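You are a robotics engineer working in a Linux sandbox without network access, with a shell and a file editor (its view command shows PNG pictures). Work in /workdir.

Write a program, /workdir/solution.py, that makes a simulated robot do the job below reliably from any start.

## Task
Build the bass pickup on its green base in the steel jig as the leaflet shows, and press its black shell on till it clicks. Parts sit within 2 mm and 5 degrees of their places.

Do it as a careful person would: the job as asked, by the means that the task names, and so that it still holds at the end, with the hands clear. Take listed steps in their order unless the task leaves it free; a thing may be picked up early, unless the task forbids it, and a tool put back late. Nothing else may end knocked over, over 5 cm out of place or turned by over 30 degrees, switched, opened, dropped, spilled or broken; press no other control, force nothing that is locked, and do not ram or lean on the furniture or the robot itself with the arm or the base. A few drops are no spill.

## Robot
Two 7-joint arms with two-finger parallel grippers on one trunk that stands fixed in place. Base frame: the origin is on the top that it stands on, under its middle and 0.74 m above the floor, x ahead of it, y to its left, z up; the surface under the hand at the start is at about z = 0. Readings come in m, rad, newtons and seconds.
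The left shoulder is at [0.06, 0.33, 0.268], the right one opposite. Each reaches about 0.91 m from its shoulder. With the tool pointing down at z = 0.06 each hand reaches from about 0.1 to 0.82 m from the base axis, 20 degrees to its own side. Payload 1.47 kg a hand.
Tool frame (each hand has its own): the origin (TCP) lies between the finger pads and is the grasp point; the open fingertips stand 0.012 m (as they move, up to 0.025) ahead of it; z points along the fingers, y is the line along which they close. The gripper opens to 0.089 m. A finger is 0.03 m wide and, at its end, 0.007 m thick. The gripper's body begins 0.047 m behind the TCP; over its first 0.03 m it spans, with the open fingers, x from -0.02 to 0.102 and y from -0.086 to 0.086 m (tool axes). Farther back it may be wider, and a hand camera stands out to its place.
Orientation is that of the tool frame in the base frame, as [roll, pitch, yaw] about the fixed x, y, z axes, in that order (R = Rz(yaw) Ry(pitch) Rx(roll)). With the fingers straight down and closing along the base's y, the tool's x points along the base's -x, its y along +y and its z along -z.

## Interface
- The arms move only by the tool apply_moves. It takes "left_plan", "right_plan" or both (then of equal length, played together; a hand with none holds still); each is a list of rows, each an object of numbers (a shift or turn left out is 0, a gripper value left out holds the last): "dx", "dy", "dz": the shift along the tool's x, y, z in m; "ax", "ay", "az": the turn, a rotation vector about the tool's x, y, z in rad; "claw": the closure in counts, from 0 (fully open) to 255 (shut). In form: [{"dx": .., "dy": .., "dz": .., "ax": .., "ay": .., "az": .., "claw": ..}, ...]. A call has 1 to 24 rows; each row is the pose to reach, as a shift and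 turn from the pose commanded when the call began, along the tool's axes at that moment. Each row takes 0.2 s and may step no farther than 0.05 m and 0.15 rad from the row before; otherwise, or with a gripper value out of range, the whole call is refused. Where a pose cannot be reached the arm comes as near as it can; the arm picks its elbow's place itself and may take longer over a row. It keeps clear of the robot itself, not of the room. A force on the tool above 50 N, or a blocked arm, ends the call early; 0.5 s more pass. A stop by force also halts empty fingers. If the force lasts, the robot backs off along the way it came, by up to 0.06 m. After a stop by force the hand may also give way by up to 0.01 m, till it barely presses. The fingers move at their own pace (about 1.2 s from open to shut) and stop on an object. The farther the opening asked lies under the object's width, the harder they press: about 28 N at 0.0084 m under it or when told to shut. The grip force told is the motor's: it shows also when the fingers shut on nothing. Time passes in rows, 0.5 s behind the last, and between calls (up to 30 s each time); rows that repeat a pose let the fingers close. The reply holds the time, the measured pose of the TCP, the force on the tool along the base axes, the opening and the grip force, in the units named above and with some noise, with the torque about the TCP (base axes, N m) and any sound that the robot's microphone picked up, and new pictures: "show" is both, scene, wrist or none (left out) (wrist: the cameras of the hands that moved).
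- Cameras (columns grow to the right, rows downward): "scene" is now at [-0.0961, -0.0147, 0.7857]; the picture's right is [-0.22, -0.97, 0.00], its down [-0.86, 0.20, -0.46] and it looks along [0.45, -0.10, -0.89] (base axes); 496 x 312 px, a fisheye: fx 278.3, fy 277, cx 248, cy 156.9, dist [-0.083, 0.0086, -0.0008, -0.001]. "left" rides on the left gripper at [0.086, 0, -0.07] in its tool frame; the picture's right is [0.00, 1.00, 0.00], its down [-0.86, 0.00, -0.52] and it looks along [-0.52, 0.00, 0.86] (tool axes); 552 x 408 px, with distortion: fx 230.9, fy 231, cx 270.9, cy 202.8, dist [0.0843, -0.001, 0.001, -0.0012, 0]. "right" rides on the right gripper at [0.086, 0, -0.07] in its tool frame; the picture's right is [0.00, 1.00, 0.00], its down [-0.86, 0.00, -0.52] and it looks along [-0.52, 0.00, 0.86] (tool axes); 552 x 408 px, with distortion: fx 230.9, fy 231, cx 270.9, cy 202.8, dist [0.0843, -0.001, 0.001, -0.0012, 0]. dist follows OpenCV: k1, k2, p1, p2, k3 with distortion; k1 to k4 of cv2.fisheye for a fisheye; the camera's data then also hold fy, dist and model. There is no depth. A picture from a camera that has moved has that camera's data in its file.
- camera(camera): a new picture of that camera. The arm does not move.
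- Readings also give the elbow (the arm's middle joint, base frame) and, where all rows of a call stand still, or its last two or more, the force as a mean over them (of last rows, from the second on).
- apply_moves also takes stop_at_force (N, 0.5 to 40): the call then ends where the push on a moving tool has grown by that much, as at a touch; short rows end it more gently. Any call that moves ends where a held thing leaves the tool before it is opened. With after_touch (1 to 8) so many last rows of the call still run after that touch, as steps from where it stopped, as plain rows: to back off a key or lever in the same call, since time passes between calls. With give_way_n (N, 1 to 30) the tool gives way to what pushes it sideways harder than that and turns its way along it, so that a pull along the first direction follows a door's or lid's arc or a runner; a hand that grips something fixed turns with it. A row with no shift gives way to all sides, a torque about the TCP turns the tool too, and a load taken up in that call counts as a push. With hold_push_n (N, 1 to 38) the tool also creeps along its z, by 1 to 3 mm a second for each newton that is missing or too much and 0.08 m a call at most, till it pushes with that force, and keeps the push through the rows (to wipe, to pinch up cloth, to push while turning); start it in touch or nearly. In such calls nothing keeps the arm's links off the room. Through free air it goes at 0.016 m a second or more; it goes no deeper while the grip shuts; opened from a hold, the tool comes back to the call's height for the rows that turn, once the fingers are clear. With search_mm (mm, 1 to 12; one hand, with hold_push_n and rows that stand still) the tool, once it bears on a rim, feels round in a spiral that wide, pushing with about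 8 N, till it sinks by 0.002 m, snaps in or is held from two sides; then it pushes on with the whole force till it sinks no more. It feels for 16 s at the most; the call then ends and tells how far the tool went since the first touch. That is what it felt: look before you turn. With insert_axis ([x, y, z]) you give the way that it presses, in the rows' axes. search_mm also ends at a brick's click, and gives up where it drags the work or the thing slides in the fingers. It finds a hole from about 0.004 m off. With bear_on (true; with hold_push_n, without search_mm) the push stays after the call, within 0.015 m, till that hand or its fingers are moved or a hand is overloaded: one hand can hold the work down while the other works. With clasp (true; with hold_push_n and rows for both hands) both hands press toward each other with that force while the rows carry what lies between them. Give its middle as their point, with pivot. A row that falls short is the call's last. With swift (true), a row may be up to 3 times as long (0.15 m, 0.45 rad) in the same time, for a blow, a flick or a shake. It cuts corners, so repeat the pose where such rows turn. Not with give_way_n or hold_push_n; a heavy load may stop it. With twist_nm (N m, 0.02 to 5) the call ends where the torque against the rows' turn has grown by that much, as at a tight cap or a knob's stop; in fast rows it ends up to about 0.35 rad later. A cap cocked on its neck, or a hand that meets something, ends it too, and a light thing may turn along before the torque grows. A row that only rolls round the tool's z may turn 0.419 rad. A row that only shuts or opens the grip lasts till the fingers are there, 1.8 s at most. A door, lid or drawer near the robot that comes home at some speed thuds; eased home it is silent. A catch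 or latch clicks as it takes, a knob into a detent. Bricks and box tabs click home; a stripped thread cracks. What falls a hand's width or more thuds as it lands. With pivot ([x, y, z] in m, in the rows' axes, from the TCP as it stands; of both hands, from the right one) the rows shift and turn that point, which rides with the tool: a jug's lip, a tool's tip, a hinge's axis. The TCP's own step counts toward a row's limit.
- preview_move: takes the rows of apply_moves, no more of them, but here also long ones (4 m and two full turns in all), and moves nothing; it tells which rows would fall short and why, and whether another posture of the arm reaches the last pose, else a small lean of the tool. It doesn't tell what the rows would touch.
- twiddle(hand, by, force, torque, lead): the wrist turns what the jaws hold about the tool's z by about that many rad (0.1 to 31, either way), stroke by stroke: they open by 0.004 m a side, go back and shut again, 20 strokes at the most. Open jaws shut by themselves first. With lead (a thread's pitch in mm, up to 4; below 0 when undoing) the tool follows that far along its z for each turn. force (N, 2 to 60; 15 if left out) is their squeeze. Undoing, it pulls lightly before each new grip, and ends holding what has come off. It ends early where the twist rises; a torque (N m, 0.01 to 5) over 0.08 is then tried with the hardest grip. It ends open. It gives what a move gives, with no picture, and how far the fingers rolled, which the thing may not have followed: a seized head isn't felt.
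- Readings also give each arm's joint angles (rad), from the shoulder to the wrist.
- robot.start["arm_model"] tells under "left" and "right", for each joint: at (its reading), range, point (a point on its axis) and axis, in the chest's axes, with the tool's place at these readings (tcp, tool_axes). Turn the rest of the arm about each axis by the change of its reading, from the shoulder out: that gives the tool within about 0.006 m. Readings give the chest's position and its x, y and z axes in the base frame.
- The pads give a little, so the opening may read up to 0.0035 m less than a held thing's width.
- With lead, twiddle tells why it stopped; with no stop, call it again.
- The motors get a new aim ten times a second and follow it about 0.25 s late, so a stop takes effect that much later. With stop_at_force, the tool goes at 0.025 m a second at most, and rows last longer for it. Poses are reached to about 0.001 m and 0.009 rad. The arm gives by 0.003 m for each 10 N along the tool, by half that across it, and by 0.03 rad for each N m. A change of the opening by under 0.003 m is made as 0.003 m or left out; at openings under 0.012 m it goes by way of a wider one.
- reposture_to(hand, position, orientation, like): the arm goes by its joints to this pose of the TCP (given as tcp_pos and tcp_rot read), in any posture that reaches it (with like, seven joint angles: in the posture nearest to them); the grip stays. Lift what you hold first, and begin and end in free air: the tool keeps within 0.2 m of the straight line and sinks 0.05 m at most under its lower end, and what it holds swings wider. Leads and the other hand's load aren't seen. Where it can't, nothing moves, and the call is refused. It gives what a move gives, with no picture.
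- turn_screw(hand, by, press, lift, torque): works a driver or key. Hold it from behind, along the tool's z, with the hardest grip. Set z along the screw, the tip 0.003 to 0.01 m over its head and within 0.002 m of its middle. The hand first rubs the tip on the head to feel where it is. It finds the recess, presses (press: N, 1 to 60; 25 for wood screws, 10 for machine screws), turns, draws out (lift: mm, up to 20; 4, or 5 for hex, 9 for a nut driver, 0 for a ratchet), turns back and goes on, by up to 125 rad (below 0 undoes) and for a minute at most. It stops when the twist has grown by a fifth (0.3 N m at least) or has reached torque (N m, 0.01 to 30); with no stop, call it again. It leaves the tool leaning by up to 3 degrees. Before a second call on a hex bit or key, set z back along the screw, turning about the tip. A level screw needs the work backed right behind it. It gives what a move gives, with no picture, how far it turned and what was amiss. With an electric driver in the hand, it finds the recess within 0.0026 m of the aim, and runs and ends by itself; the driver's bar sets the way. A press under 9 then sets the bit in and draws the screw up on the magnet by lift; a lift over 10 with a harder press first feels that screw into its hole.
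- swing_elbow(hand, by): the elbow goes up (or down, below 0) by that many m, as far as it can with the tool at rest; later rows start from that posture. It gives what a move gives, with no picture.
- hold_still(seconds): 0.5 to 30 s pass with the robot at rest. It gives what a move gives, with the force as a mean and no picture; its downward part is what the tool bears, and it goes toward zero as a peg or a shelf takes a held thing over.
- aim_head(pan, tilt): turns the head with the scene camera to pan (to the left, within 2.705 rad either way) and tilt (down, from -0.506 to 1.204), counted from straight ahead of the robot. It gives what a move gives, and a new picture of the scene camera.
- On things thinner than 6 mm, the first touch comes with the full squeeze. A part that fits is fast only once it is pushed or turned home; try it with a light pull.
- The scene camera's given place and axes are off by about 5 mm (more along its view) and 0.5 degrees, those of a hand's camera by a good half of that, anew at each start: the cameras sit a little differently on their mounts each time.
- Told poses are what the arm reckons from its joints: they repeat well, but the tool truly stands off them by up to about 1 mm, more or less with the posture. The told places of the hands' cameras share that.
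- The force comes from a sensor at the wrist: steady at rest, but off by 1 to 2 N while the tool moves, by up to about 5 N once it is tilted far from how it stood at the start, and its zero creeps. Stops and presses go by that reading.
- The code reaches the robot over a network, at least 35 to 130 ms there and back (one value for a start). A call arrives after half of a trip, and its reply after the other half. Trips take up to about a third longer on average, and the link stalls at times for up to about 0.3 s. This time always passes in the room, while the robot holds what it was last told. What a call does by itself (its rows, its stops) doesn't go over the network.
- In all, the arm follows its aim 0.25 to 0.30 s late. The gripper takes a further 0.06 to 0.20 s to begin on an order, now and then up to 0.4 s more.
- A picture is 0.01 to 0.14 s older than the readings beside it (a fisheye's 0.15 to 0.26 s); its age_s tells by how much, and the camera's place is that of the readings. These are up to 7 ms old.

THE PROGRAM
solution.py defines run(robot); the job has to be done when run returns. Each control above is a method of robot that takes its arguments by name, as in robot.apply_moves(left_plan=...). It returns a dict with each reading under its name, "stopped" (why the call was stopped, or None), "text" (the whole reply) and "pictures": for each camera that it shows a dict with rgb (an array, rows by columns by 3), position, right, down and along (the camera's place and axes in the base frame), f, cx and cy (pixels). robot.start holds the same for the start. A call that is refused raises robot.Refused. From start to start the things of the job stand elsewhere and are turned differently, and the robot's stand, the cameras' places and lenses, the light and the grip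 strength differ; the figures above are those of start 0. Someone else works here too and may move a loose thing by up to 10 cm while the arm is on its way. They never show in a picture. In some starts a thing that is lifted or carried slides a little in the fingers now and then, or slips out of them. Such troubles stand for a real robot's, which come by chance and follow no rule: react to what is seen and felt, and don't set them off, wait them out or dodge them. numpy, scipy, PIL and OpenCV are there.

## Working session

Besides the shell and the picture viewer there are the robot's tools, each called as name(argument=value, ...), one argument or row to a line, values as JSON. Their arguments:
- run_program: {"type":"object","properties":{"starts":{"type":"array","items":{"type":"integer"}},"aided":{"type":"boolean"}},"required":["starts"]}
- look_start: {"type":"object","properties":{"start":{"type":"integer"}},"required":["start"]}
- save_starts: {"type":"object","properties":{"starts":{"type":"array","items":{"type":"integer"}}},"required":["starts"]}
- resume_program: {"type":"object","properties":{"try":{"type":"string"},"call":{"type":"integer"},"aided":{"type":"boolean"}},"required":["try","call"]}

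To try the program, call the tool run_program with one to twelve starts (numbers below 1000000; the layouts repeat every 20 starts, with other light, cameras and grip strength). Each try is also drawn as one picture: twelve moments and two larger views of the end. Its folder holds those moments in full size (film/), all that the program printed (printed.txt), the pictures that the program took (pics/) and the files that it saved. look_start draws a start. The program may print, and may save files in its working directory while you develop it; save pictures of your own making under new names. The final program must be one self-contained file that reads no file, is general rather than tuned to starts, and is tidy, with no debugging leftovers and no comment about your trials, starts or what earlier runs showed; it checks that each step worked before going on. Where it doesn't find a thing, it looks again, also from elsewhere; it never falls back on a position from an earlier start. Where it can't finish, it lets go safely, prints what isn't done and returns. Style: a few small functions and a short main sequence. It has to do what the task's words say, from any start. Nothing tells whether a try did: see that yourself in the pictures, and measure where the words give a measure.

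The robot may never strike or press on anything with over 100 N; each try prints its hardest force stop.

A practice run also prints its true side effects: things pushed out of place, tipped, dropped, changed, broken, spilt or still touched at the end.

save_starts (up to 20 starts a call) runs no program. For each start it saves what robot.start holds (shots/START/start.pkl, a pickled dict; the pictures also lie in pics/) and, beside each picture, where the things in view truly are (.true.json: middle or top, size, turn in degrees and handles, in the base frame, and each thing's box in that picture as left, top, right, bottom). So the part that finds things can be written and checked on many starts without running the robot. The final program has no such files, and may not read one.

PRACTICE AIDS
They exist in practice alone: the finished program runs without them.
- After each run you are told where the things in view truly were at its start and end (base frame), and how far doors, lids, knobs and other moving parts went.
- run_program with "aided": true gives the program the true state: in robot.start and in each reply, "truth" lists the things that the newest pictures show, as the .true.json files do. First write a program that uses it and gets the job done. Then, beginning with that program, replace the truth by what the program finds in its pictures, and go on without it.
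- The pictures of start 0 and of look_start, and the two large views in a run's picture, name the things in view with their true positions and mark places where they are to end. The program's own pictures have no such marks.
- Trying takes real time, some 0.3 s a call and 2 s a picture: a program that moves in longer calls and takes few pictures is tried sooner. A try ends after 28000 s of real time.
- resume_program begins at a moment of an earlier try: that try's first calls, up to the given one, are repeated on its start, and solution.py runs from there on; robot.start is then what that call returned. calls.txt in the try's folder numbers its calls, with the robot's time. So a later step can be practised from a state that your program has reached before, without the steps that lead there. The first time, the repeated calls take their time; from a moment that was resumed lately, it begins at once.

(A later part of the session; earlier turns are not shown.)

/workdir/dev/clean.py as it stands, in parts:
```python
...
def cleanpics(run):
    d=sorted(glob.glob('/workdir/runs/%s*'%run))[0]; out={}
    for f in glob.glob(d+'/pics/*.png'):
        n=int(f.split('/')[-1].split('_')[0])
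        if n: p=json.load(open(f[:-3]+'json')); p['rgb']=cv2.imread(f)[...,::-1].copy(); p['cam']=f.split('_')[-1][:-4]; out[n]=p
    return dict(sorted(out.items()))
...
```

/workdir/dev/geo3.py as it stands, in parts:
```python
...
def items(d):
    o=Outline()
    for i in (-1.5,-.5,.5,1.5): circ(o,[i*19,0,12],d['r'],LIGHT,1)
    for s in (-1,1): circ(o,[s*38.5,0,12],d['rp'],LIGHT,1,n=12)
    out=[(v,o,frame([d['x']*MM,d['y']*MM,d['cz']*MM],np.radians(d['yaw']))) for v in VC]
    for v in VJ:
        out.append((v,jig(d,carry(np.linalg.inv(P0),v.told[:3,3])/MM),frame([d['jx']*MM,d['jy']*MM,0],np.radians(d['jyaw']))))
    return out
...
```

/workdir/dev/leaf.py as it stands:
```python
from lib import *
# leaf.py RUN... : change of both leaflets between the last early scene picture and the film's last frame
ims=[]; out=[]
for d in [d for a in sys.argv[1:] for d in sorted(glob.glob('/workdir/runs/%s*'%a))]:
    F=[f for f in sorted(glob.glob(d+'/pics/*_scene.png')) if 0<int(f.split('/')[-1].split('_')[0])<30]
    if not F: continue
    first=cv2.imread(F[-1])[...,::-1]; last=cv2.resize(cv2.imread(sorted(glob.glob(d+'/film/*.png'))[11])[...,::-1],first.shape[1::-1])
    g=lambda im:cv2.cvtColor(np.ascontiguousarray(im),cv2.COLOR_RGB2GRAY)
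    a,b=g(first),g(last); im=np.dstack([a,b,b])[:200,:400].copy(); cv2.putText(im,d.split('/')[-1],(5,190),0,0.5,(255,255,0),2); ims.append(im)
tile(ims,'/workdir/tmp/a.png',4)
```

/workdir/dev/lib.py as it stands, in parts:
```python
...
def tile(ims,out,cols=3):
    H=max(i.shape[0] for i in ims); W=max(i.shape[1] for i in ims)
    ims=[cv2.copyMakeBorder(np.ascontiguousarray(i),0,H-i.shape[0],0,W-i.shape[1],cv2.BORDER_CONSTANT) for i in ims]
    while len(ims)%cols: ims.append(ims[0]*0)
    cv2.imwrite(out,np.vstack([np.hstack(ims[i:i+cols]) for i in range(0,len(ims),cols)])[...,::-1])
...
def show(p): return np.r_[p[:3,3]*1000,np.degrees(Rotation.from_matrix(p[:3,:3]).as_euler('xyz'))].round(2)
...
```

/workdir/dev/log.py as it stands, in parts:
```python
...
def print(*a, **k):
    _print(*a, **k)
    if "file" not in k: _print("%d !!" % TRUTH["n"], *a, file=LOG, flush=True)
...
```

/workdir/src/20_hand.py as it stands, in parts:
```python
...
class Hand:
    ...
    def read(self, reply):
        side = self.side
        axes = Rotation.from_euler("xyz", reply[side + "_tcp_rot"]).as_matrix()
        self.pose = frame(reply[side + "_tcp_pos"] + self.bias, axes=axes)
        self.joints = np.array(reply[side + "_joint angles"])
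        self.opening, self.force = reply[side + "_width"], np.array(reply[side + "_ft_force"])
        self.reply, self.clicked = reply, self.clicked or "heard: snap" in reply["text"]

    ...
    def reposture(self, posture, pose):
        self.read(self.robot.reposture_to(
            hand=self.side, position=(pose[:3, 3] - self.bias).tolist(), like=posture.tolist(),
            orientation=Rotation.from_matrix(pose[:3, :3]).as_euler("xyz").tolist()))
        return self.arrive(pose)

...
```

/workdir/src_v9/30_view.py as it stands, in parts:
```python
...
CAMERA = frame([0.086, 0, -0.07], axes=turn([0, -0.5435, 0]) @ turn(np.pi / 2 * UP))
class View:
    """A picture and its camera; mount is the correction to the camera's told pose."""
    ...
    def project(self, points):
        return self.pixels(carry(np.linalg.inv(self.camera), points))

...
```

View /workdir/tmp/ends.png

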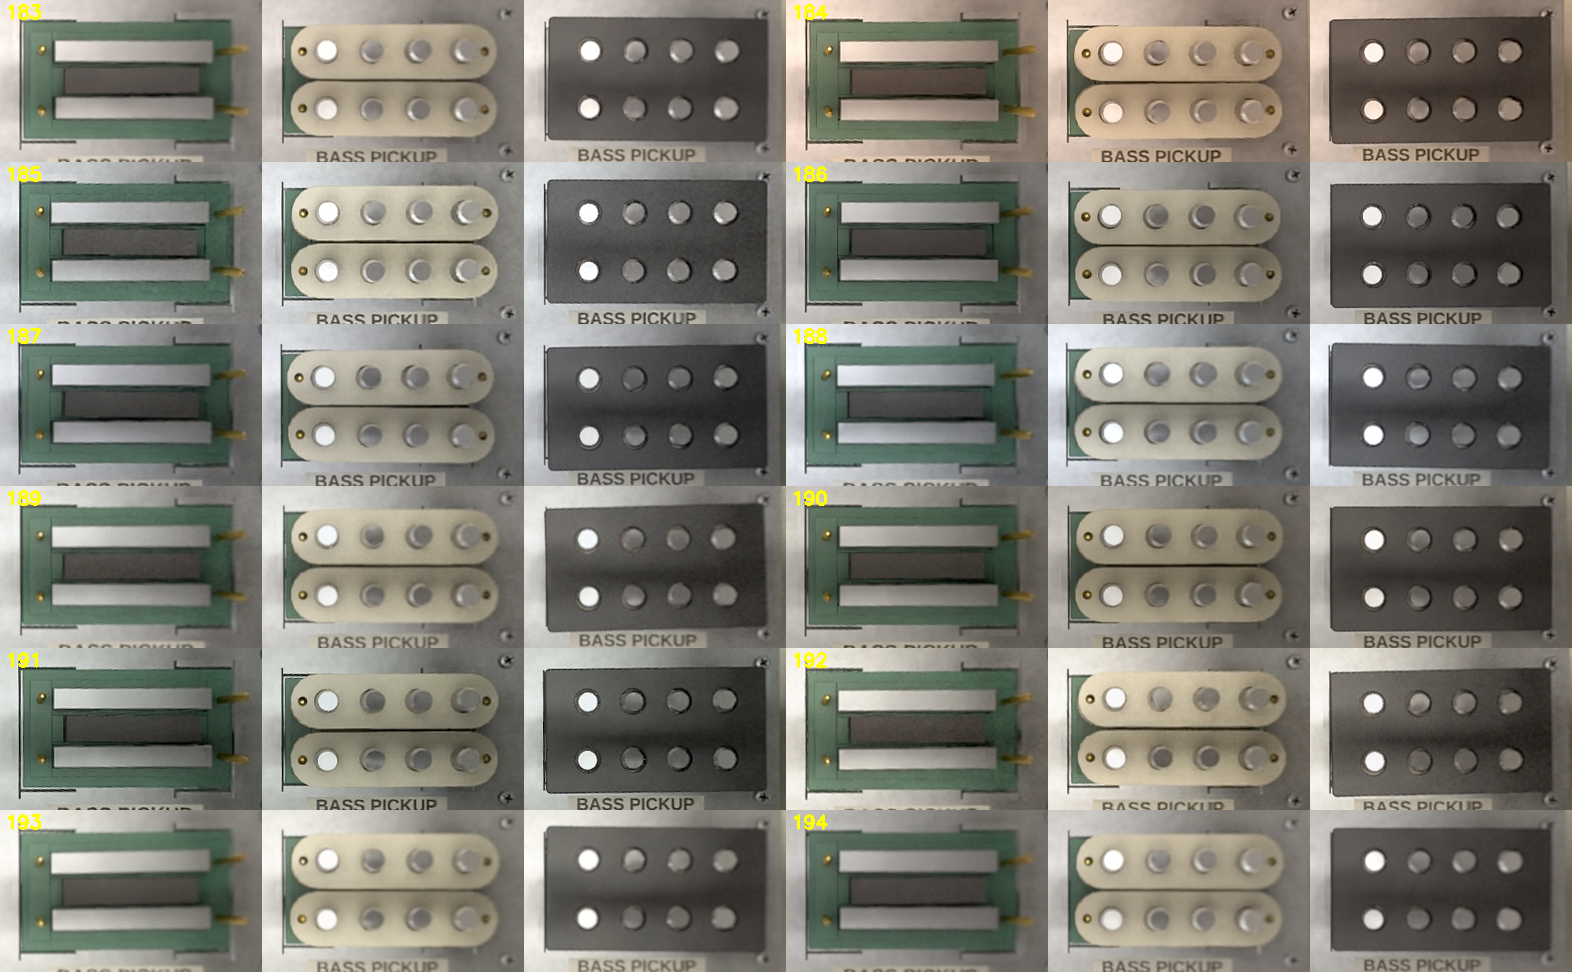

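View /workdir/tmp/a.png

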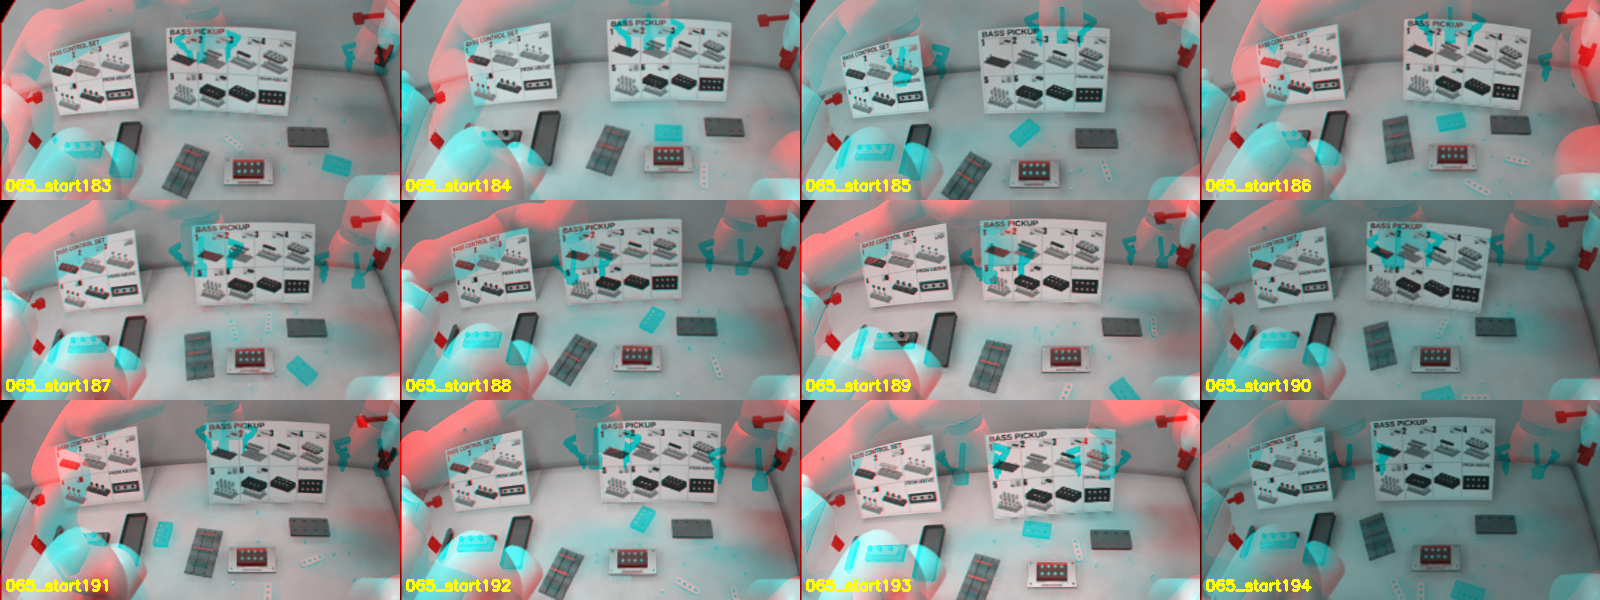

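run_program(
  starts=[195,196,197,198,199,200,201,202,203,204,205,206],
)

```text
start 195: the program ran to its end; ended at 944 s after 539 calls; force stops 0; side effects: none; picture: runs/066_start195/film.png
truly, at the start (base frame, m): ferrite bar middle [0.231, 0.186, 0.018], turned -95.0 degrees; keeper bar middle [0.285, 0.181, 0.018], turned -95.0 degrees; keeper bar middle [0.34, 0.175, 0.018], turned -95.0 degrees; pickup coil middle [0.211, -0.182, 0.006], turned 87.0 degrees; pickup coil middle [0.394, -0.361, 0.006], turned 163.0 degrees; pole piece middle [0.37, 0.019, 0.008], turned -133.0 degrees; pole piece middle [0.324, -0.099, 0.008], turned -56.0 degrees; pole piece middle [0.422, 0.06, 0.008], turned 180.0 degrees; pole piece middle [0.321, -0.318, 0.008], turned -167.0 degrees; pole piece middle [0.379, -0.069, 0.008], turned 115.0 degrees; pole piece middle [0.274, -0.28, 0.008], turned 176.0 degrees; pole piece middle [0.333, -0.019, 0.008], turned -47.0 degrees; pole piece middle [0.41, -0.07, 0.008], turned 26.0 degrees; pickup shell middle [0.116, -0.009, 0.011], turned -96.0 degrees; pole stand middle [0.366, -0.21, 0.006], turned -90.0 degrees; leaflet middle [0.561, 0.026, 0.133], turned -96.0 degrees
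truly, at the end (base frame, m): pickup coil middle [0.253, -0.009, 0.028], turned -90.0 degrees; pickup coil middle [0.229, -0.009, 0.028], turned -90.0 degrees; pole piece middle [0.229, 0.0, 0.03], turned 36.0 degrees; pole piece middle [0.253, 0.0, 0.03], turned 106.0 degrees; pickup shell middle [0.241, -0.009, 0.026], turned -91.0 degrees; scrap tray middle [0.316, 0.41, 0.014], turned -90.0 degrees; pole stand middle [0.366, -0.21, 0.006], turned -90.0 degrees; leaflet middle [0.589, 0.61, 0.133], turned -90.0 degrees

start 196: the program ran to its end; ended at 1219 s after 739 calls; force stops 0; side effects: none; picture: runs/066_start196/film.png
truly, at the start (base frame, m): ferrite bar middle [0.213, 0.258, 0.018], turned -72.0 degrees; keeper bar middle [0.265, 0.275, 0.018], turned -72.0 degrees; keeper bar middle [0.317, 0.292, 0.018], turned -72.0 degrees; pickup coil middle [0.165, -0.049, 0.006], turned 124.0 degrees; pickup coil middle [0.275, -0.132, 0.006], turned -73.0 degrees; pole piece middle [0.476, -0.072, 0.008], turned 180.0 degrees; pole piece middle [0.398, 0.014, 0.008], turned 155.0 degrees; pole piece middle [0.306, 0.149, 0.008], turned 167.0 degrees; pole piece middle [0.268, 0.15, 0.008], turned 104.0 degrees; pickup shell middle [0.459, 0.0, 0.011], turned 76.0 degrees; pole stand middle [0.416, -0.16, 0.006], turned -90.0 degrees; leaflet middle [0.619, -0.029, 0.133], turned -87.0 degrees; ribbed board middle [0.265, 0.275, 0.007], turned -72.0 degrees; pickup base middle [0.291, 0.04, 0.023], turned -90.0 degrees; scrap tray middle [0.366, 0.46, 0.014], turned -90.0 degrees
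truly, at the end (base frame, m): keeper bar middle [0.28, 0.041, 0.018], turned -90.0 degrees; keeper bar middle [0.304, 0.041, 0.018], turned 90.0 degrees; pole piece middle [0.304, 0.068, 0.03], turned -71.0 degrees; pole piece middle [0.304, 0.03, 0.03], turned -136.0 degrees; pole piece middle [0.28, 0.03, 0.03], turned -135.0 degrees; pickup shell middle [0.291, 0.04, 0.026], turned -90.0 degrees; scrap tray middle [0.366, 0.46, 0.014], turned -90.0 degrees; pole stand middle [0.416, -0.16, 0.006], turned -90.0 degrees; rusty plate middle [0.366, 0.85, 0.019], turned 0.0 degrees; plate rest middle [0.366, 0.85, 0.009], turned -90.0 degrees; ribbed board middle [0.265, 0.275, 0.007], turned -72.0 degrees
the fingers missed the pole piece
the fingers missed the pole piece

start 197: the program ran to its end; ended at 1042 s after 584 calls; force stops 0; side effects: none; picture: runs/066_start197/film.png
truly, at the start (base frame, m): ferrite bar middle [0.227, 0.26, 0.018], turned -106.0 degrees; keeper bar middle [0.28, 0.245, 0.018], turned -106.0 degrees; keeper bar middle [0.333, 0.23, 0.018], turned -106.0 degrees; pickup coil middle [0.516, -0.213, 0.006], turned 4.0 degrees; pickup coil middle [0.139, -0.206, 0.006], turned -163.0 degrees; pole piece middle [0.386, 0.127, 0.008], turned 168.0 degrees; pole piece middle [0.292, -0.09, 0.008], turned 18.0 degrees; pole piece middle [0.325, -0.189, 0.008], turned 13.0 degrees; pole piece middle [0.423, 0.077, 0.008], turned 116.0 degrees; pickup shell middle [0.477, -0.298, 0.011], turned 159.0 degrees; leaflet middle [0.574, 0.036, 0.133], turned -90.0 degrees; pole stand middle [0.416, -0.16, 0.006], turned -90.0 degrees; pickup base middle [0.291, 0.04, 0.023], turned -90.0 degrees; ribbed board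 middle [0.28, 0.245, 0.007], turned -106.0 degrees
truly, at the end (base frame, m): pickup coil middle [0.28, 0.041, 0.028], turned -90.0 degrees; pole piece middle [0.28, 0.069, 0.03], turned -45.0 degrees; pickup shell middle [0.291, 0.04, 0.026], turned 91.0 degrees; scrap tray middle [0.366, 0.46, 0.014], turned -90.0 degrees; pole stand middle [0.416, -0.16, 0.006], turned -90.0 degrees; rusty plate middle [0.366, 0.85, 0.019], turned 0.0 degrees; plate rest middle [0.366, 0.85, 0.009], turned -90.0 degrees
the keeper bar is not in the fingers
the coil is not in the fingers

start 198: the program ran to its end; ended at 991 s after 556 calls; force stops 0; side effects: none; picture: runs/066_start198/film.png
truly, at the start (base frame, m): ferrite bar middle [0.296, 0.235, 0.018], turned -121.0 degrees; keeper bar middle [0.343, 0.206, 0.018], turned -121.0 degrees; keeper bar middle [0.39, 0.178, 0.018], turned -121.0 degrees; pickup coil middle [0.367, -0.34, 0.006], turned 138.0 degrees; pickup coil middle [0.341, -0.202, 0.006], turned -106.0 degrees; pole piece middle [0.286, -0.206, 0.008], turned 90.0 degrees; pole piece middle [0.496, -0.209, 0.008], turned -1.0 degrees; pole piece middle [0.272, -0.15, 0.008], turned -141.0 degrees; pole piece middle [0.416, -0.057, 0.008], turned 140.0 degrees; pole piece middle [0.49, -0.182, 0.008], turned -88.0 degrees; pole piece middle [0.412, -0.086, 0.008], turned -20.0 degrees; pickup shell middle [0.421, 0.018, 0.011], turned 28.0 degrees; pickup base middle [0.291, -0.01, 0.023], turned -90.0 degrees; leaflet middle [0.618, 0.025, 0.133], turned -92.0 degrees; ribbed board middle [0.343, 0.206, 0.007], turned -121.0 degrees; pole stand middle [0.416, -0.21, 0.006], turned -90.0 degrees
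truly, at the end (base frame, m): ferrite bar middle [0.291, -0.01, 0.018], turned -90.0 degrees; pickup coil middle [0.279, -0.01, 0.028], turned 90.0 degrees; pickup coil middle [0.302, -0.01, 0.028], turned -90.0 degrees; pole piece middle [0.279, 0.018, 0.03], turned 134.0 degrees; pole piece middle [0.302, 0.0, 0.03], turned -134.0 degrees; pole piece middle [0.303, 0.019, 0.03], turned -103.0 degrees; pole piece middle [0.279, -0.02, 0.03], turned 141.0 degrees; pole piece middle [0.302, -0.019, 0.03], turned -18.0 degrees; pickup shell middle [0.291, -0.01, 0.026], turned -90.0 degrees; rusty plate middle [0.366, 0.8, 0.019], turned 0.0 degrees; scrap tray middle [0.366, 0.41, 0.014], turned -90.0 degrees; pole stand middle [0.416, -0.21, 0.006], turned -90.0 degrees; plate rest middle [0.366, 0.8, 0.009], turned -90.0 degrees
the pole piece is no longer under the hand

start 199: the program ran to its end; ended at 990 s after 549 calls; force stops 0; side effects: none; picture: runs/066_start199/film.png
truly, at the start (base frame, m): ferrite bar middle [0.096, 0.157, 0.018], turned -86.0 degrees; keeper bar middle [0.151, 0.161, 0.018], turned -86.0 degrees; keeper bar middle [0.205, 0.164, 0.018], turned -86.0 degrees; pickup coil middle [0.205, -0.288, 0.006], turned -161.0 degrees; pickup coil middle [0.093, 0.048, 0.006], turned -61.0 degrees; pole piece middle [0.381, -0.146, 0.008], turned 33.0 degrees; pole piece middle [0.386, -0.335, 0.008], turned -126.0 degrees; pole piece middle [0.326, -0.109, 0.008], turned -37.0 degrees; pole piece middle [0.378, -0.039, 0.008], turned -1.0 degrees; pickup shell middle [0.33, 0.124, 0.011], turned 29.0 degrees; leaflet middle [0.53, -0.042, 0.133], turned -90.0 degrees; pickup base middle [0.191, -0.01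, 0.023], turned -90.0 degrees; pole stand middle [0.316, -0.21, 0.006], turned -90.0 degrees
truly, at the end (base frame, m): pickup coil middle [0.179, -0.01, 0.028], turned -90.0 degrees; pickup coil middle [0.203, -0.01, 0.028], turned 90.0 degrees; pole piece middle [0.179, -0.019, 0.03], turned -107.0 degrees; pole piece middle [0.203, 0.0, 0.03], turned -14.0 degrees; pole piece middle [0.179, 0.0, 0.03], turned 118.0 degrees; pole piece middle [0.203, -0.019, 0.03], turned -74.0 degrees; pickup shell middle [0.191, -0.01, 0.026], turned 90.0 degrees; scrap tray middle [0.266, 0.41, 0.014], turned -90.0 degrees; leaflet middle [0.54, 0.61, 0.133], turned -90.0 degrees; pole stand middle [0.316, -0.21, 0.006], turned -90.0 degrees; leaflet middle [0.53, -0.042, 0.133], turned -90.0 degrees
the coil is not in the fingers

start 200: the program ran to its end; ended at 890 s after 534 calls; force stops 0; side effects: none; picture: runs/066_start200/film.png
truly, at the start (base frame, m): ferrite bar middle [0.239, 0.249, 0.018], turned -79.0 degrees; keeper bar middle [0.293, 0.259, 0.018], turned -79.0 degrees; keeper bar middle [0.347, 0.269, 0.018], turned -79.0 degrees; pickup coil middle [0.263, -0.085, 0.006], turned 97.0 degrees; pickup coil middle [0.223, -0.245, 0.006], turned 47.0 degrees; pole piece middle [0.361, -0.078, 0.008], turned -6.0 degrees; pole piece middle [0.358, -0.017, 0.008], turned 5.0 degrees; pole piece middle [0.305, 0.14, 0.008], turned 64.0 degrees; pole piece middle [0.387, -0.016, 0.008], turned 164.0 degrees; pole piece middle [0.343, -0.327, 0.008], turned 2.0 degrees; pickup shell middle [0.374, 0.057, 0.011], turned 108.0 degrees; pole stand middle [0.366, -0.16, 0.006], turned -90.0 degrees; leaflet middle [0.571,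 -0.02, 0.133], turned -93.0 degrees; ribbed board middle [0.293, 0.259, 0.007], turned -79.0 degrees; pickup base middle [0.241, 0.04, 0.023], turned -90.0 degrees; scrap tray middle [0.316, 0.46, 0.014], turned -90.0 degrees
truly, at the end (base frame, m): ferrite bar middle [0.24, 0.041, 0.018], turned 90.0 degrees; keeper bar middle [0.229, 0.041, 0.018], turned -90.0 degrees; pickup coil middle [0.252, 0.041, 0.028], turned 90.0 degrees; pole piece middle [0.252, 0.069, 0.03], turned -72.0 degrees; pole piece middle [0.228, 0.05, 0.03], turned 95.0 degrees; pole piece middle [0.252, 0.05, 0.03], turned -43.0 degrees; pickup shell middle [0.241, 0.041, 0.026], turned 90.0 degrees; scrap tray middle [0.316, 0.46, 0.014], turned -90.0 degrees; rusty plate middle [0.316, 0.85, 0.019], turned 0.0 degrees; pole stand middle [0.366, -0.16, 0.006], turned -90.0 degrees; leaflet middle [0.589, 0.66, 0.133], turned -90.0 degrees

start 201: the program ran to its end; ended at 889 s after 550 calls; force stops 0; side effects: none; picture: runs/066_start201/film.png
truly, at the start (base frame, m): ferrite bar middle [0.303, 0.235, 0.018], turned -81.0 degrees; keeper bar middle [0.358, 0.244, 0.018], turned -81.0 degrees; keeper bar middle [0.412, 0.253, 0.018], turned -81.0 degrees; pickup coil middle [0.229, -0.044, 0.006], turned 31.0 degrees; pickup coil middle [0.396, 0.043, 0.006], turned -161.0 degrees; pole piece middle [0.485, 0.234, 0.008], turned -81.0 degrees; pole piece middle [0.498, -0.161, 0.008], turned 75.0 degrees; pole piece middle [0.377, 0.163, 0.008], turned 97.0 degrees; pole piece middle [0.481, 0.044, 0.008], turned 130.0 degrees; pole piece middle [0.398, 0.108, 0.008], turned 168.0 degrees; pickup shell middle [0.106, 0.156, 0.011], turned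 102.0 degrees; leaflet middle [0.624, 0.127, 0.133], turned -90.0 degrees; scrap tray middle [0.366, 0.51, 0.014], turned -90.0 degrees; pole stand middle [0.416, -0.11, 0.006], turned -90.0 degrees; dome knob middle [0.366, 0.658, 0.053], turned -90.0 degrees; knurled nut middle [0.366, 0.658, 0.039], turned -90.0 degrees
truly, at the end (base frame, m): pickup coil middle [0.303, 0.091, 0.028], turned 90.0 degrees; pickup coil middle [0.28, 0.091, 0.028], turned -90.0 degrees; pole piece middle [0.28, 0.062, 0.03], turned 15.0 degrees; pole piece middle [0.303, 0.081, 0.03], turned 139.0 degrees; pole piece middle [0.28, 0.081, 0.03], turned 74.0 degrees; pole piece middle [0.28, 0.119, 0.03], turned 105.0 degrees; pole piece middle [0.28, 0.1, 0.03], turned 46.0 degrees; pole piece middle [0.303, 0.1, 0.03], turned -105.0 degrees; pickup shell middle [0.291, 0.09, 0.026], turned -90.0 degrees; scrap tray middle [0.366, 0.51, 0.014], turned -90.0 degrees; pole stand middle [0.416, -0.11, 0.006], turned -90.0 degrees; rusty plate middle [0.366, 0.9, 0.019], turned 0.0 degrees
the pole piece is no longer under the hand

start 202: the program ran to its end; ended at 1097 s after 595 calls; force stops 0; side effects: none; picture: runs/066_start202/film.png
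truly, at the start (base frame, m): ferrite bar middle [0.301, 0.276, 0.018], turned -111.0 degrees; keeper bar middle [0.353, 0.256, 0.018], turned -111.0 degrees; keeper bar middle [0.404, 0.237, 0.018], turned -111.0 degrees; pickup coil middle [0.402, -0.282, 0.006], turned 146.0 degrees; pickup coil middle [0.305, -0.161, 0.006], turned 83.0 degrees; pole piece middle [0.372, -0.005, 0.008], turned -86.0 degrees; pole piece middle [0.371, 0.089, 0.008], turned 116.0 degrees; pole piece middle [0.541, -0.275, 0.008], turned -100.0 degrees; pole piece middle [0.263, -0.301, 0.008], turned -121.0 degrees; pole piece middle [0.435, 0.034, 0.008], turned 102.0 degrees; pole piece middle [0.442, 0.084, 0.008], turned -28.0 degrees; pole piece middle [0.32, -0.083, 0.008], turned 132.0 degrees; pickup shell middle [0.164, 0.071, 0.011], turned 38.0 degrees; pole stand middle [0.416, -0.16, 0.006], turned -90.0 degrees; leaflet middle [0.605, 0.015, 0.133], turned -92.0 degrees; pickup base middle [0.291, 0.04, 0.023], turned -90.0 degrees
truly, at the end (base frame, m): pickup coil middle [0.28, 0.04, 0.028], turned 90.0 degrees; pickup coil middle [0.303, 0.041, 0.028], turned 90.0 degrees; pole piece middle [0.304, 0.012, 0.03], turned -43.0 degrees; pole piece middle [0.28, 0.05, 0.03], turned -96.0 degrees; pole piece middle [0.28, 0.069, 0.03], turned 103.0 degrees; pole piece middle [0.303, 0.031, 0.03], turned -4.0 degrees; pole piece middle [0.279, 0.012, 0.03], turned 104.0 degrees; pole piece middle [0.28, 0.031, 0.03], turned -136.0 degrees; pickup shell middle [0.291, 0.041, 0.026], turned 90.0 degrees; scrap tray middle [0.366, 0.46, 0.014], turned -90.0 degrees; pole stand middle [0.416, -0.16, 0.006], turned -90.0 degrees; rusty plate middle [0.366, 0.85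, 0.019], turned 0.0 degrees; plate rest middle [0.366, 0.85, 0.009], turned -90.0 degrees
the pole piece is no longer under the hand

start 203: the program ran to its end; ended at 1105 s after 638 calls; force stops 0; side effects: none; picture: runs/066_start203/film.png
truly, at the start (base frame, m): ferrite bar middle [0.195, 0.208, 0.018], turned -112.0 degrees; keeper bar middle [0.246, 0.188, 0.018], turned -112.0 degrees; keeper bar middle [0.298, 0.167, 0.018], turned -112.0 degrees; pickup coil middle [0.096, -0.152, 0.006], turned -82.0 degrees; pickup coil middle [0.342, 0.04, 0.006], turned -132.0 degrees; pole piece middle [0.269, -0.205, 0.008], turned 137.0 degrees; pole piece middle [0.34, -0.106, 0.008], turned 85.0 degrees; pole piece middle [0.334, -0.056, 0.008], turned -114.0 degrees; pole piece middle [0.252, -0.121, 0.008], turned -153.0 degrees; pole piece middle [0.528, -0.186, 0.008], turned -15.0 degrees; pole piece middle [0.434, -0.223, 0.008], turned -159.0 degrees; pole piece middle [0.435, -0.356, 0.008], turned 177.0 degrees; pole piece middle [0.531, -0.258, 0.008], turned -1.0 degrees; pickup shell middle [0.259, -0.294, 0.011], turned -108.0 degrees; leaflet middle [0.563, 0.057, 0.133], turned -95.0 degrees; pickup base middle [0.241, -0.01, 0.023], turned -90.0 degrees
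truly, at the end (base frame, m): keeper bar middle [0.229, -0.009, 0.018], turned -90.0 degrees; keeper bar middle [0.253, -0.009, 0.018], turned 90.0 degrees; pickup coil middle [0.253, -0.009, 0.028], turned -90.0 degrees; pole piece middle [0.253, 0.0, 0.03], turned 168.0 degrees; pole piece middle [0.229, -0.019, 0.03], turned -16.0 degrees; pickup shell middle [0.241, -0.009, 0.026], turned -90.0 degrees; scrap tray middle [0.316, 0.41, 0.014], turned -90.0 degrees; pole stand middle [0.366, -0.21, 0.006], turned -90.0 degrees; leaflet middle [0.589, 0.61, 0.133], turned -90.0 degrees
the pole piece is no longer at [ 0.253 -0.121  0.   ]

start 204: the program ran to its end; ended at 955 s after 549 calls; force stops 0; side effects: none; picture: runs/066_start204/film.png
truly, at the start (base frame, m): ferrite bar middle [0.274, 0.149, 0.018], turned -108.0 degrees; keeper bar middle [0.327, 0.132, 0.018], turned -108.0 degrees; keeper bar middle [0.379, 0.116, 0.018], turned -108.0 degrees; pickup coil middle [0.234, -0.168, 0.006], turned -4.0 degrees; pickup coil middle [0.132, 0.004, 0.006], turned -76.0 degrees; pole piece middle [0.466, -0.355, 0.008], turned 15.0 degrees; pole piece middle [0.459, -0.452, 0.008], turned -163.0 degrees; pole piece middle [0.336, -0.158, 0.008], turned 41.0 degrees; pole piece middle [0.419, 0.027, 0.008], turned 178.0 degrees; pole piece middle [0.317, -0.214, 0.008], turned -159.0 degrees; pickup shell middle [0.385, -0.061, 0.011], turned -91.0 degrees; leaflet middle [0.623, -0.068, 0.133], turned -89.0 degrees; pickup base middle [0.291, -0.06, 0.023], turned -90.0 degrees; pole stand middle [0.416, -0.26, 0.006], turned -90.0 degrees; ribbed board middle [0.327, 0.132, 0.007], turned -108.0 degrees
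truly, at the end (base frame, m): ferrite bar middle [0.292, -0.06, 0.018], turned 90.0 degrees; pickup coil middle [0.303, -0.06, 0.028], turned 90.0 degrees; pickup coil middle [0.279, -0.06, 0.028], turned 90.0 degrees; pole piece middle [0.28, -0.07, 0.03], turned -42.0 degrees; pole piece middle [0.303, -0.032, 0.03], turned 79.0 degrees; pole piece middle [0.28, -0.051, 0.03], turned 108.0 degrees; pickup shell middle [0.291, -0.06, 0.026], turned -90.0 degrees; chrome plate middle [0.366, 0.56, 0.035], turned -90.0 degrees; rusty plate middle [0.366, 0.75, 0.019], turned 0.0 degrees; pole stand middle [0.416, -0.26, 0.006], turned -90.0 degrees; plate rest middle [0.366, 0.75, 0.009], turned -90.0 degrees; scrap tray middle [0.366, 0.36, 0.014], turned -90.0 degrees; leaflet middle [0.623, -0.068, 0.133], turned -89.0 degrees

start 205: the program ran to its end; ended at 1003 s after 601 calls; force stops 0; side effects: none; picture: runs/066_start205/film.png
truly, at the start (base frame, m): ferrite bar middle [0.176, 0.283, 0.018], turned -119.0 degrees; keeper bar middle [0.224, 0.256, 0.018], turned -119.0 degrees; keeper bar middle [0.272, 0.229, 0.018], turned -119.0 degrees; pickup coil middle [0.102, -0.046, 0.006], turned 59.0 degrees; pickup coil middle [0.249, -0.177, 0.006], turned 15.0 degrees; pole piece middle [0.253, -0.1, 0.008], turned -173.0 degrees; pole piece middle [0.338, -0.019, 0.008], turned -127.0 degrees; pole piece middle [0.346, -0.266, 0.008], turned 49.0 degrees; pole piece middle [0.244, -0.067, 0.008], turned 84.0 degrees; pickup shell middle [0.385, 0.076, 0.011], turned 136.0 degrees; leaflet middle [0.567, 0.012, 0.133], turned -89.0 degrees; pole stand middle [0.366, -0.16, 0.006], turned -90.0 degrees; scrap tray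 middle [0.316, 0.46, 0.014], turned -90.0 degrees; pickup base middle [0.241, 0.04, 0.023], turned -90.0 degrees; dome knob middle [0.316, 0.608, 0.053], turned -90.0 degrees; knurled nut middle [0.316, 0.608, 0.039], turned -90.0 degrees
truly, at the end (base frame, m): keeper bar middle [0.23, 0.041, 0.018], turned -90.0 degrees; keeper bar middle [0.254, 0.041, 0.018], turned -90.0 degrees; pickup coil middle [0.253, 0.041, 0.028], turned -90.0 degrees; pickup coil middle [0.23, 0.041, 0.028], turned -90.0 degrees; pole piece middle [0.253, 0.012, 0.03], turned -169.0 degrees; pole piece middle [0.229, 0.012, 0.03], turned -46.0 degrees; pole piece middle [0.254, 0.069, 0.03], turned -74.0 degrees; pole piece middle [0.229, 0.069, 0.03], turned 87.0 degrees; pickup shell middle [0.241, 0.041, 0.026], turned 89.0 degrees; chrome plate middle [0.316, 0.66, 0.035], turned -90.0 degrees; scrap tray middle [0.316, 0.46, 0.014], turned -90.0 degrees; rusty plate middle [0.316, 0.85, 0.019], turned 0.0 degrees; plate rest middle [0.316, 0.85, 0.009], turned -90.0 degrees; pole stand middle [0.366, -0.16, 0.006], turned -90.0 degrees; leaflet middle [0.59, 0.66, 0.133], turned -90.0 degrees

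start 206: the program ran to its end; ended at 957 s after 541 calls; force stops 0; side effects: none; picture: runs/066_start206/film.png
truly, at the start (base frame, m): ferrite bar middle [0.309, 0.161, 0.018], turned -78.0 degrees; keeper bar middle [0.363, 0.173, 0.018], turned -78.0 degrees; keeper bar middle [0.417, 0.184, 0.018], turned -78.0 degrees; pickup coil middle [0.279, -0.215, 0.006], turned 77.0 degrees; pickup coil middle [0.189, -0.084, 0.006], turned -122.0 degrees; pole piece middle [0.213, -0.156, 0.008], turned 0.0 degrees; pole piece middle [0.305, -0.316, 0.008], turned -75.0 degrees; pole piece middle [0.297, -0.135, 0.008], turned 176.0 degrees; pole piece middle [0.357, -0.117, 0.008], turned -50.0 degrees; pole piece middle [0.364, -0.027, 0.008], turned 24.0 degrees; pole piece middle [0.467, -0.331, 0.008], turned -110.0 degrees; pickup shell middle [0.421, -0.006, 0.011], turned 103.0 degrees; leaflet middle [0.599, -0.053, 0.133], turned -96.0 degrees; pickup base middle [0.291, -0.01, 0.023], turned -90.0 degrees; ribbed board middle [0.363, 0.173, 0.007], turned -78.0 degrees; pole stand middle [0.416, -0.21, 0.006], turned -90.0 degrees
truly, at the end (base frame, m): ferrite bar middle [0.292, -0.009, 0.018], turned -90.0 degrees; keeper bar middle [0.304, -0.009, 0.018], turned -90.0 degrees; keeper bar middle [0.28, -0.009, 0.018], turned -90.0 degrees; pickup coil middle [0.28, -0.009, 0.028], turned -90.0 degrees; pole piece middle [0.303, 0.0, 0.03], turned -76.0 degrees; pole piece middle [0.303, -0.038, 0.03], turned 48.0 degrees; pole piece middle [0.28, 0.0, 0.03], turned 109.0 degrees; pickup shell middle [0.291, -0.01, 0.026], turned 91.0 degrees; rusty plate middle [0.366, 0.8, 0.019], turned 0.0 degrees; pole stand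 middle [0.416, -0.21, 0.006], turned -90.0 degrees; scrap tray middle [0.366, 0.41, 0.014], turned -90.0 degrees; leaflet middle [0.599, -0.053, 0.133], turned -96.0 degrees
```

```bash
cd /workdir/dev; python ends.py 066; cp ../tmp/a.png ../tmp/ends.png; python leaf.py 066; cmp ../solution.py ../tmp/solution_065.py && echo same; cat clean.py | head -30
```

```text
same
from lib import *
def cleanpics(run):
    d=sorted(glob.glob('/workdir/runs/%s*'%run))[0]; out={}
    for f in glob.glob(d+'/pics/*.png'):
        n=int(f.split('/')[-1].split('_')[0])
        if n: p=json.load(open(f[:-3]+'json')); p['rgb']=cv2.imread(f)[...,::-1].copy(); p['cam']=f.split('_')[-1][:-4]; out[n]=p
    return dict(sorted(out.items()))
def calib(P,side,xy):
    views=[View(p,np.zeros(6),FULL_OPENING) for p in [p for p in P.values() if p['cam']==side][:4]]
    chart=Chart(views,np.array(xy)-.1,np.array(xy)+.1); g=chart.search(JIG.outline,0,-np.pi/2+np.radians([-3,0,3]))[0][1]
    return fit_jig(views,g,np.zeros(6),rough=True)
```

View /workdir/tmp/ends.png

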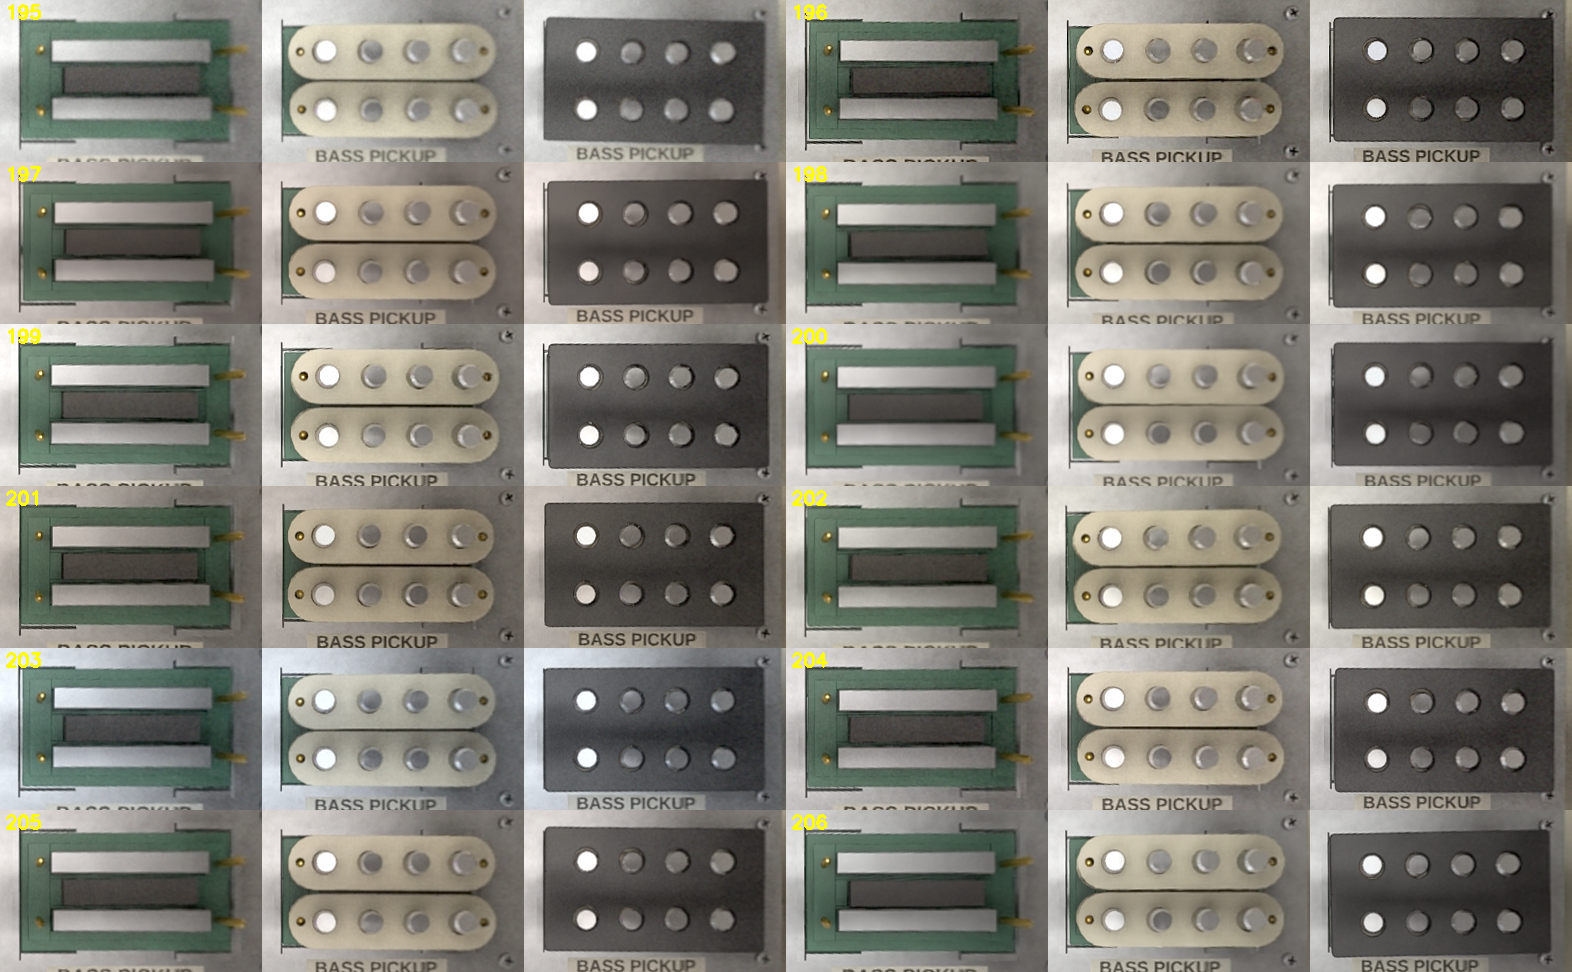

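View /workdir/tmp/a.png

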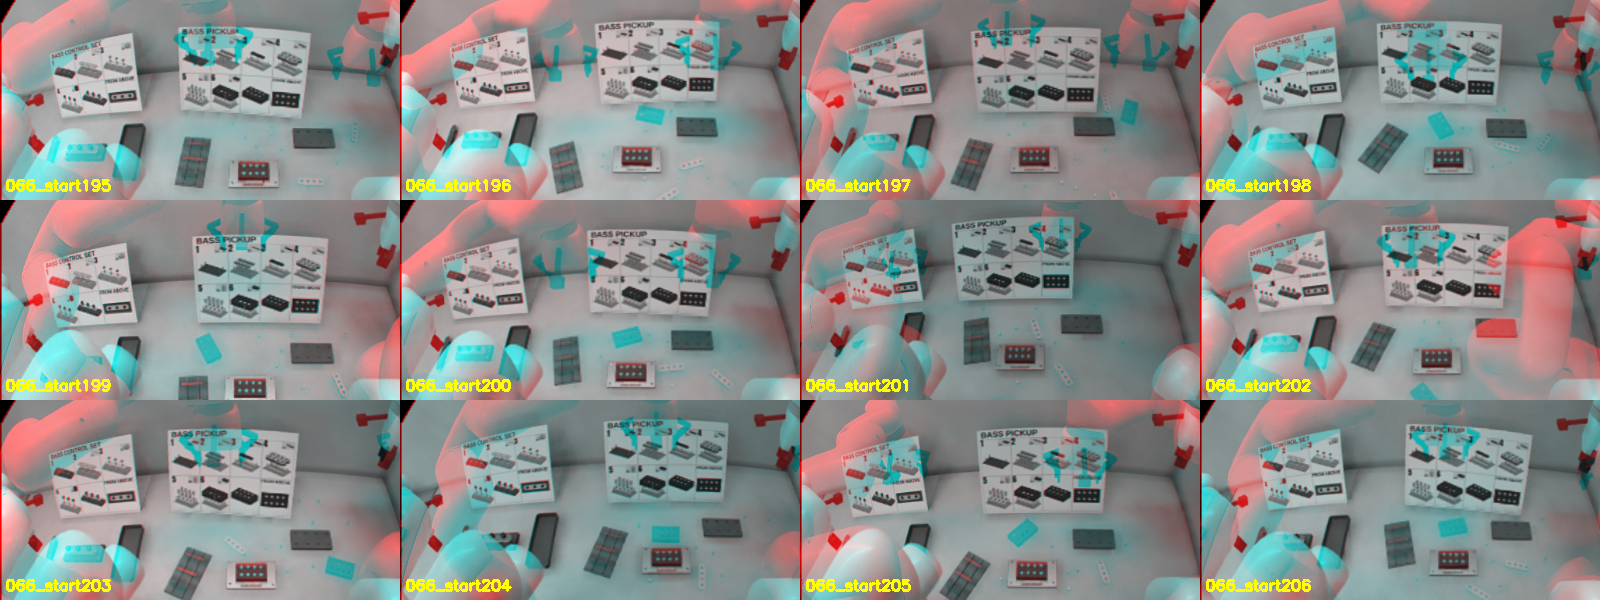

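```bash
cd /workdir/dev; ls ../runs/066_start202/film | tail -4; tail -4 ../runs/066_start202/calls.txt | cut -c1-260; python - <<'E'
from clean import *
import re
L=open('../runs/066_start196/calls.txt').read().split('\n')
print(L[1][:200]); print(L[300][:200])
P=cleanpics('066_start196')
# pictures taken with the fingers down at the table
low=[(n,p) for n,p in P.items() if p['cam']!='scene' and (View(p).told@np.linalg.inv(CAMERA))[2,3]<0.04]
for n,p in low: print(n,p['cam'][0],show(View(p).told@np.linalg.inv(CAMERA))[[0,1,2,4,5]].round().tolist(),end='; ')
E
```

```text
08_601s.png
09_827s.png
10_924s.png
11_1097s.png
576 1091.5 s apply_moves
577 1092.6 s apply_moves
578 1094.2 s reposture_to
579 1096.5 s reposture_to
2 5.3 s reposture_to
301 539.0 s apply_moves
193 r [163.0, -49.0, 32.0, -0.0, -56.0]; 228 r [274.0, -132.0, 31.0, 0.0, 108.0]; 342 r [209.0, -270.0, 38.0, 17.0, 30.0]; 375 r [224.0, 16.0, 36.0, -0.0, -0.0]; 408 r [229.0, -181.0, 35.0, 0.0, 105.0]; 440 r [267.0, 151.0, 35.0, -0.0, 30.0]; 480 r [304.0, 150.0, 35.0, 0.0, 30.0]; 514 r [397.0, 15.0, 34.0, -0.0, 15.0]; 549 r [230.0, -90.0, 35.0, 0.0, 0.0]; 589 r [474.0, -72.0, 39.0, 0.0, -180.0]; 616 r [475.0, -71.0, 39.0, 0.0, -165.0]; 641 r [476.0, -73.0, 25.0, -0.0, -66.0]; 660 r [284.0, -234.0, 26.0, 0.0, 67.0]; 695 r [265.0, -177.0, 23.0, -69.0, -23.0]; 727 r [258.0, -186.0, 35.0, -0.0, 90.0]; 759 r [458.0, -0.0, 31.0, 0.0, -103.0]; 
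```

View /workdir/runs/066_start202/film.png

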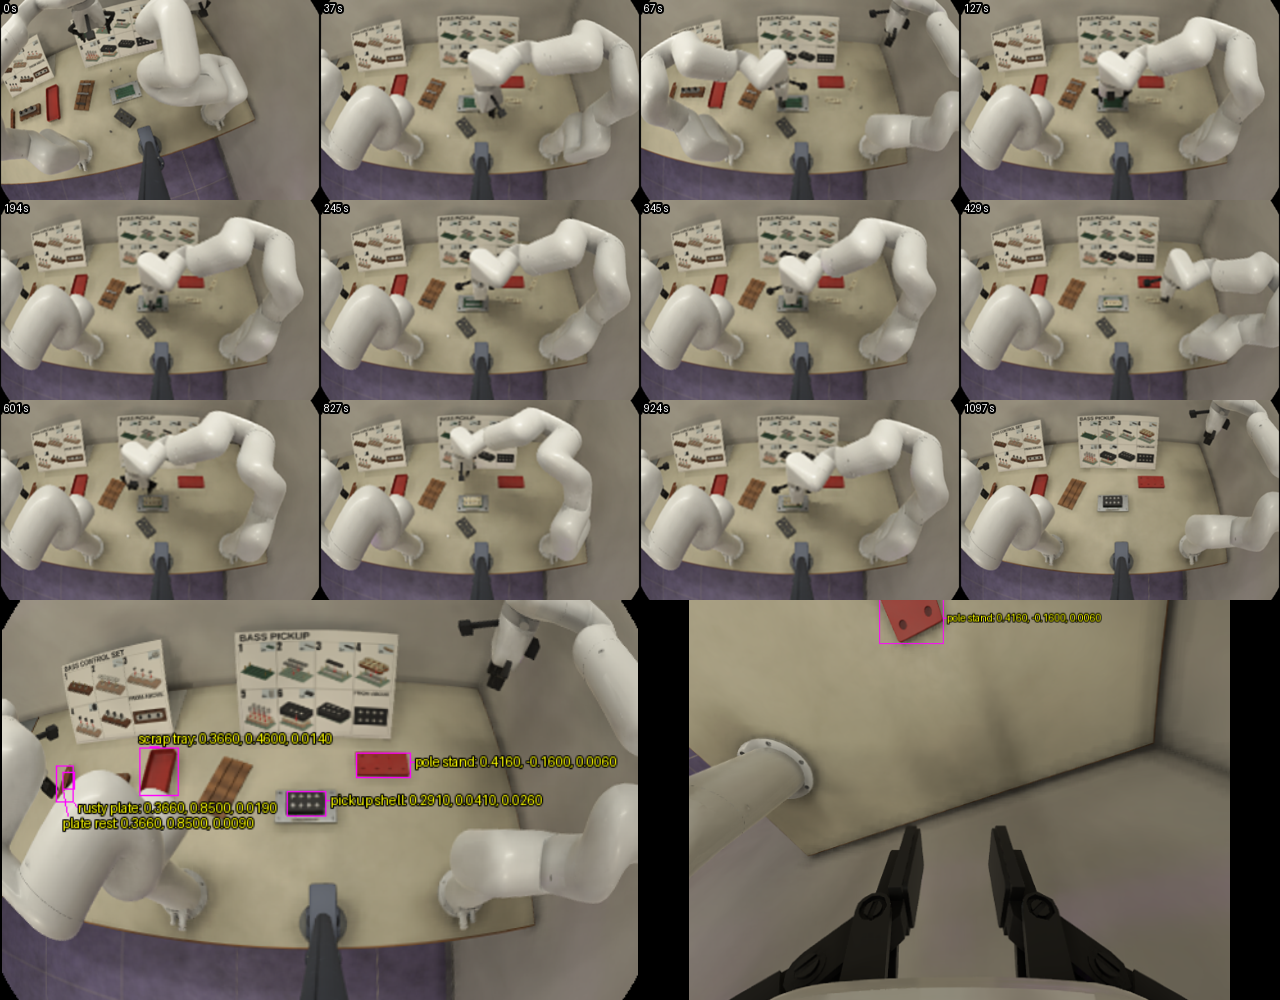

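```bash
cd /workdir/dev; python - <<'E'
from clean import *
P=cleanpics('066_start196')
ims=[]
for n,p in P.items():
    if (15<n<35 or 575<n<642) and p['cam']=='right':
        v=View(p); u=v.project(np.array([.476,-.072,.008]))
        if 20<u[0]<530 and 20<u[1]<390:
            x,y=u.astype(int); r=55
            im=cv2.getRectSubPix(p['rgb'],(2*r,2*r),(float(x),float(y)))[::-1,::-1]
            im=cv2.resize((255*(im/255.)**.75).astype(np.uint8),None,fx=1.8,fy=1.8,interpolation=cv2.INTER_CUBIC)
            cv2.putText(im,'%d z%d'%(n,p['position'][2]*1000),(3,15),0,.5,(255,0,0),1); ims.append(im)
tile(ims,'../tmp/a.png',7); print(len(ims))
E
```

```text
15
```

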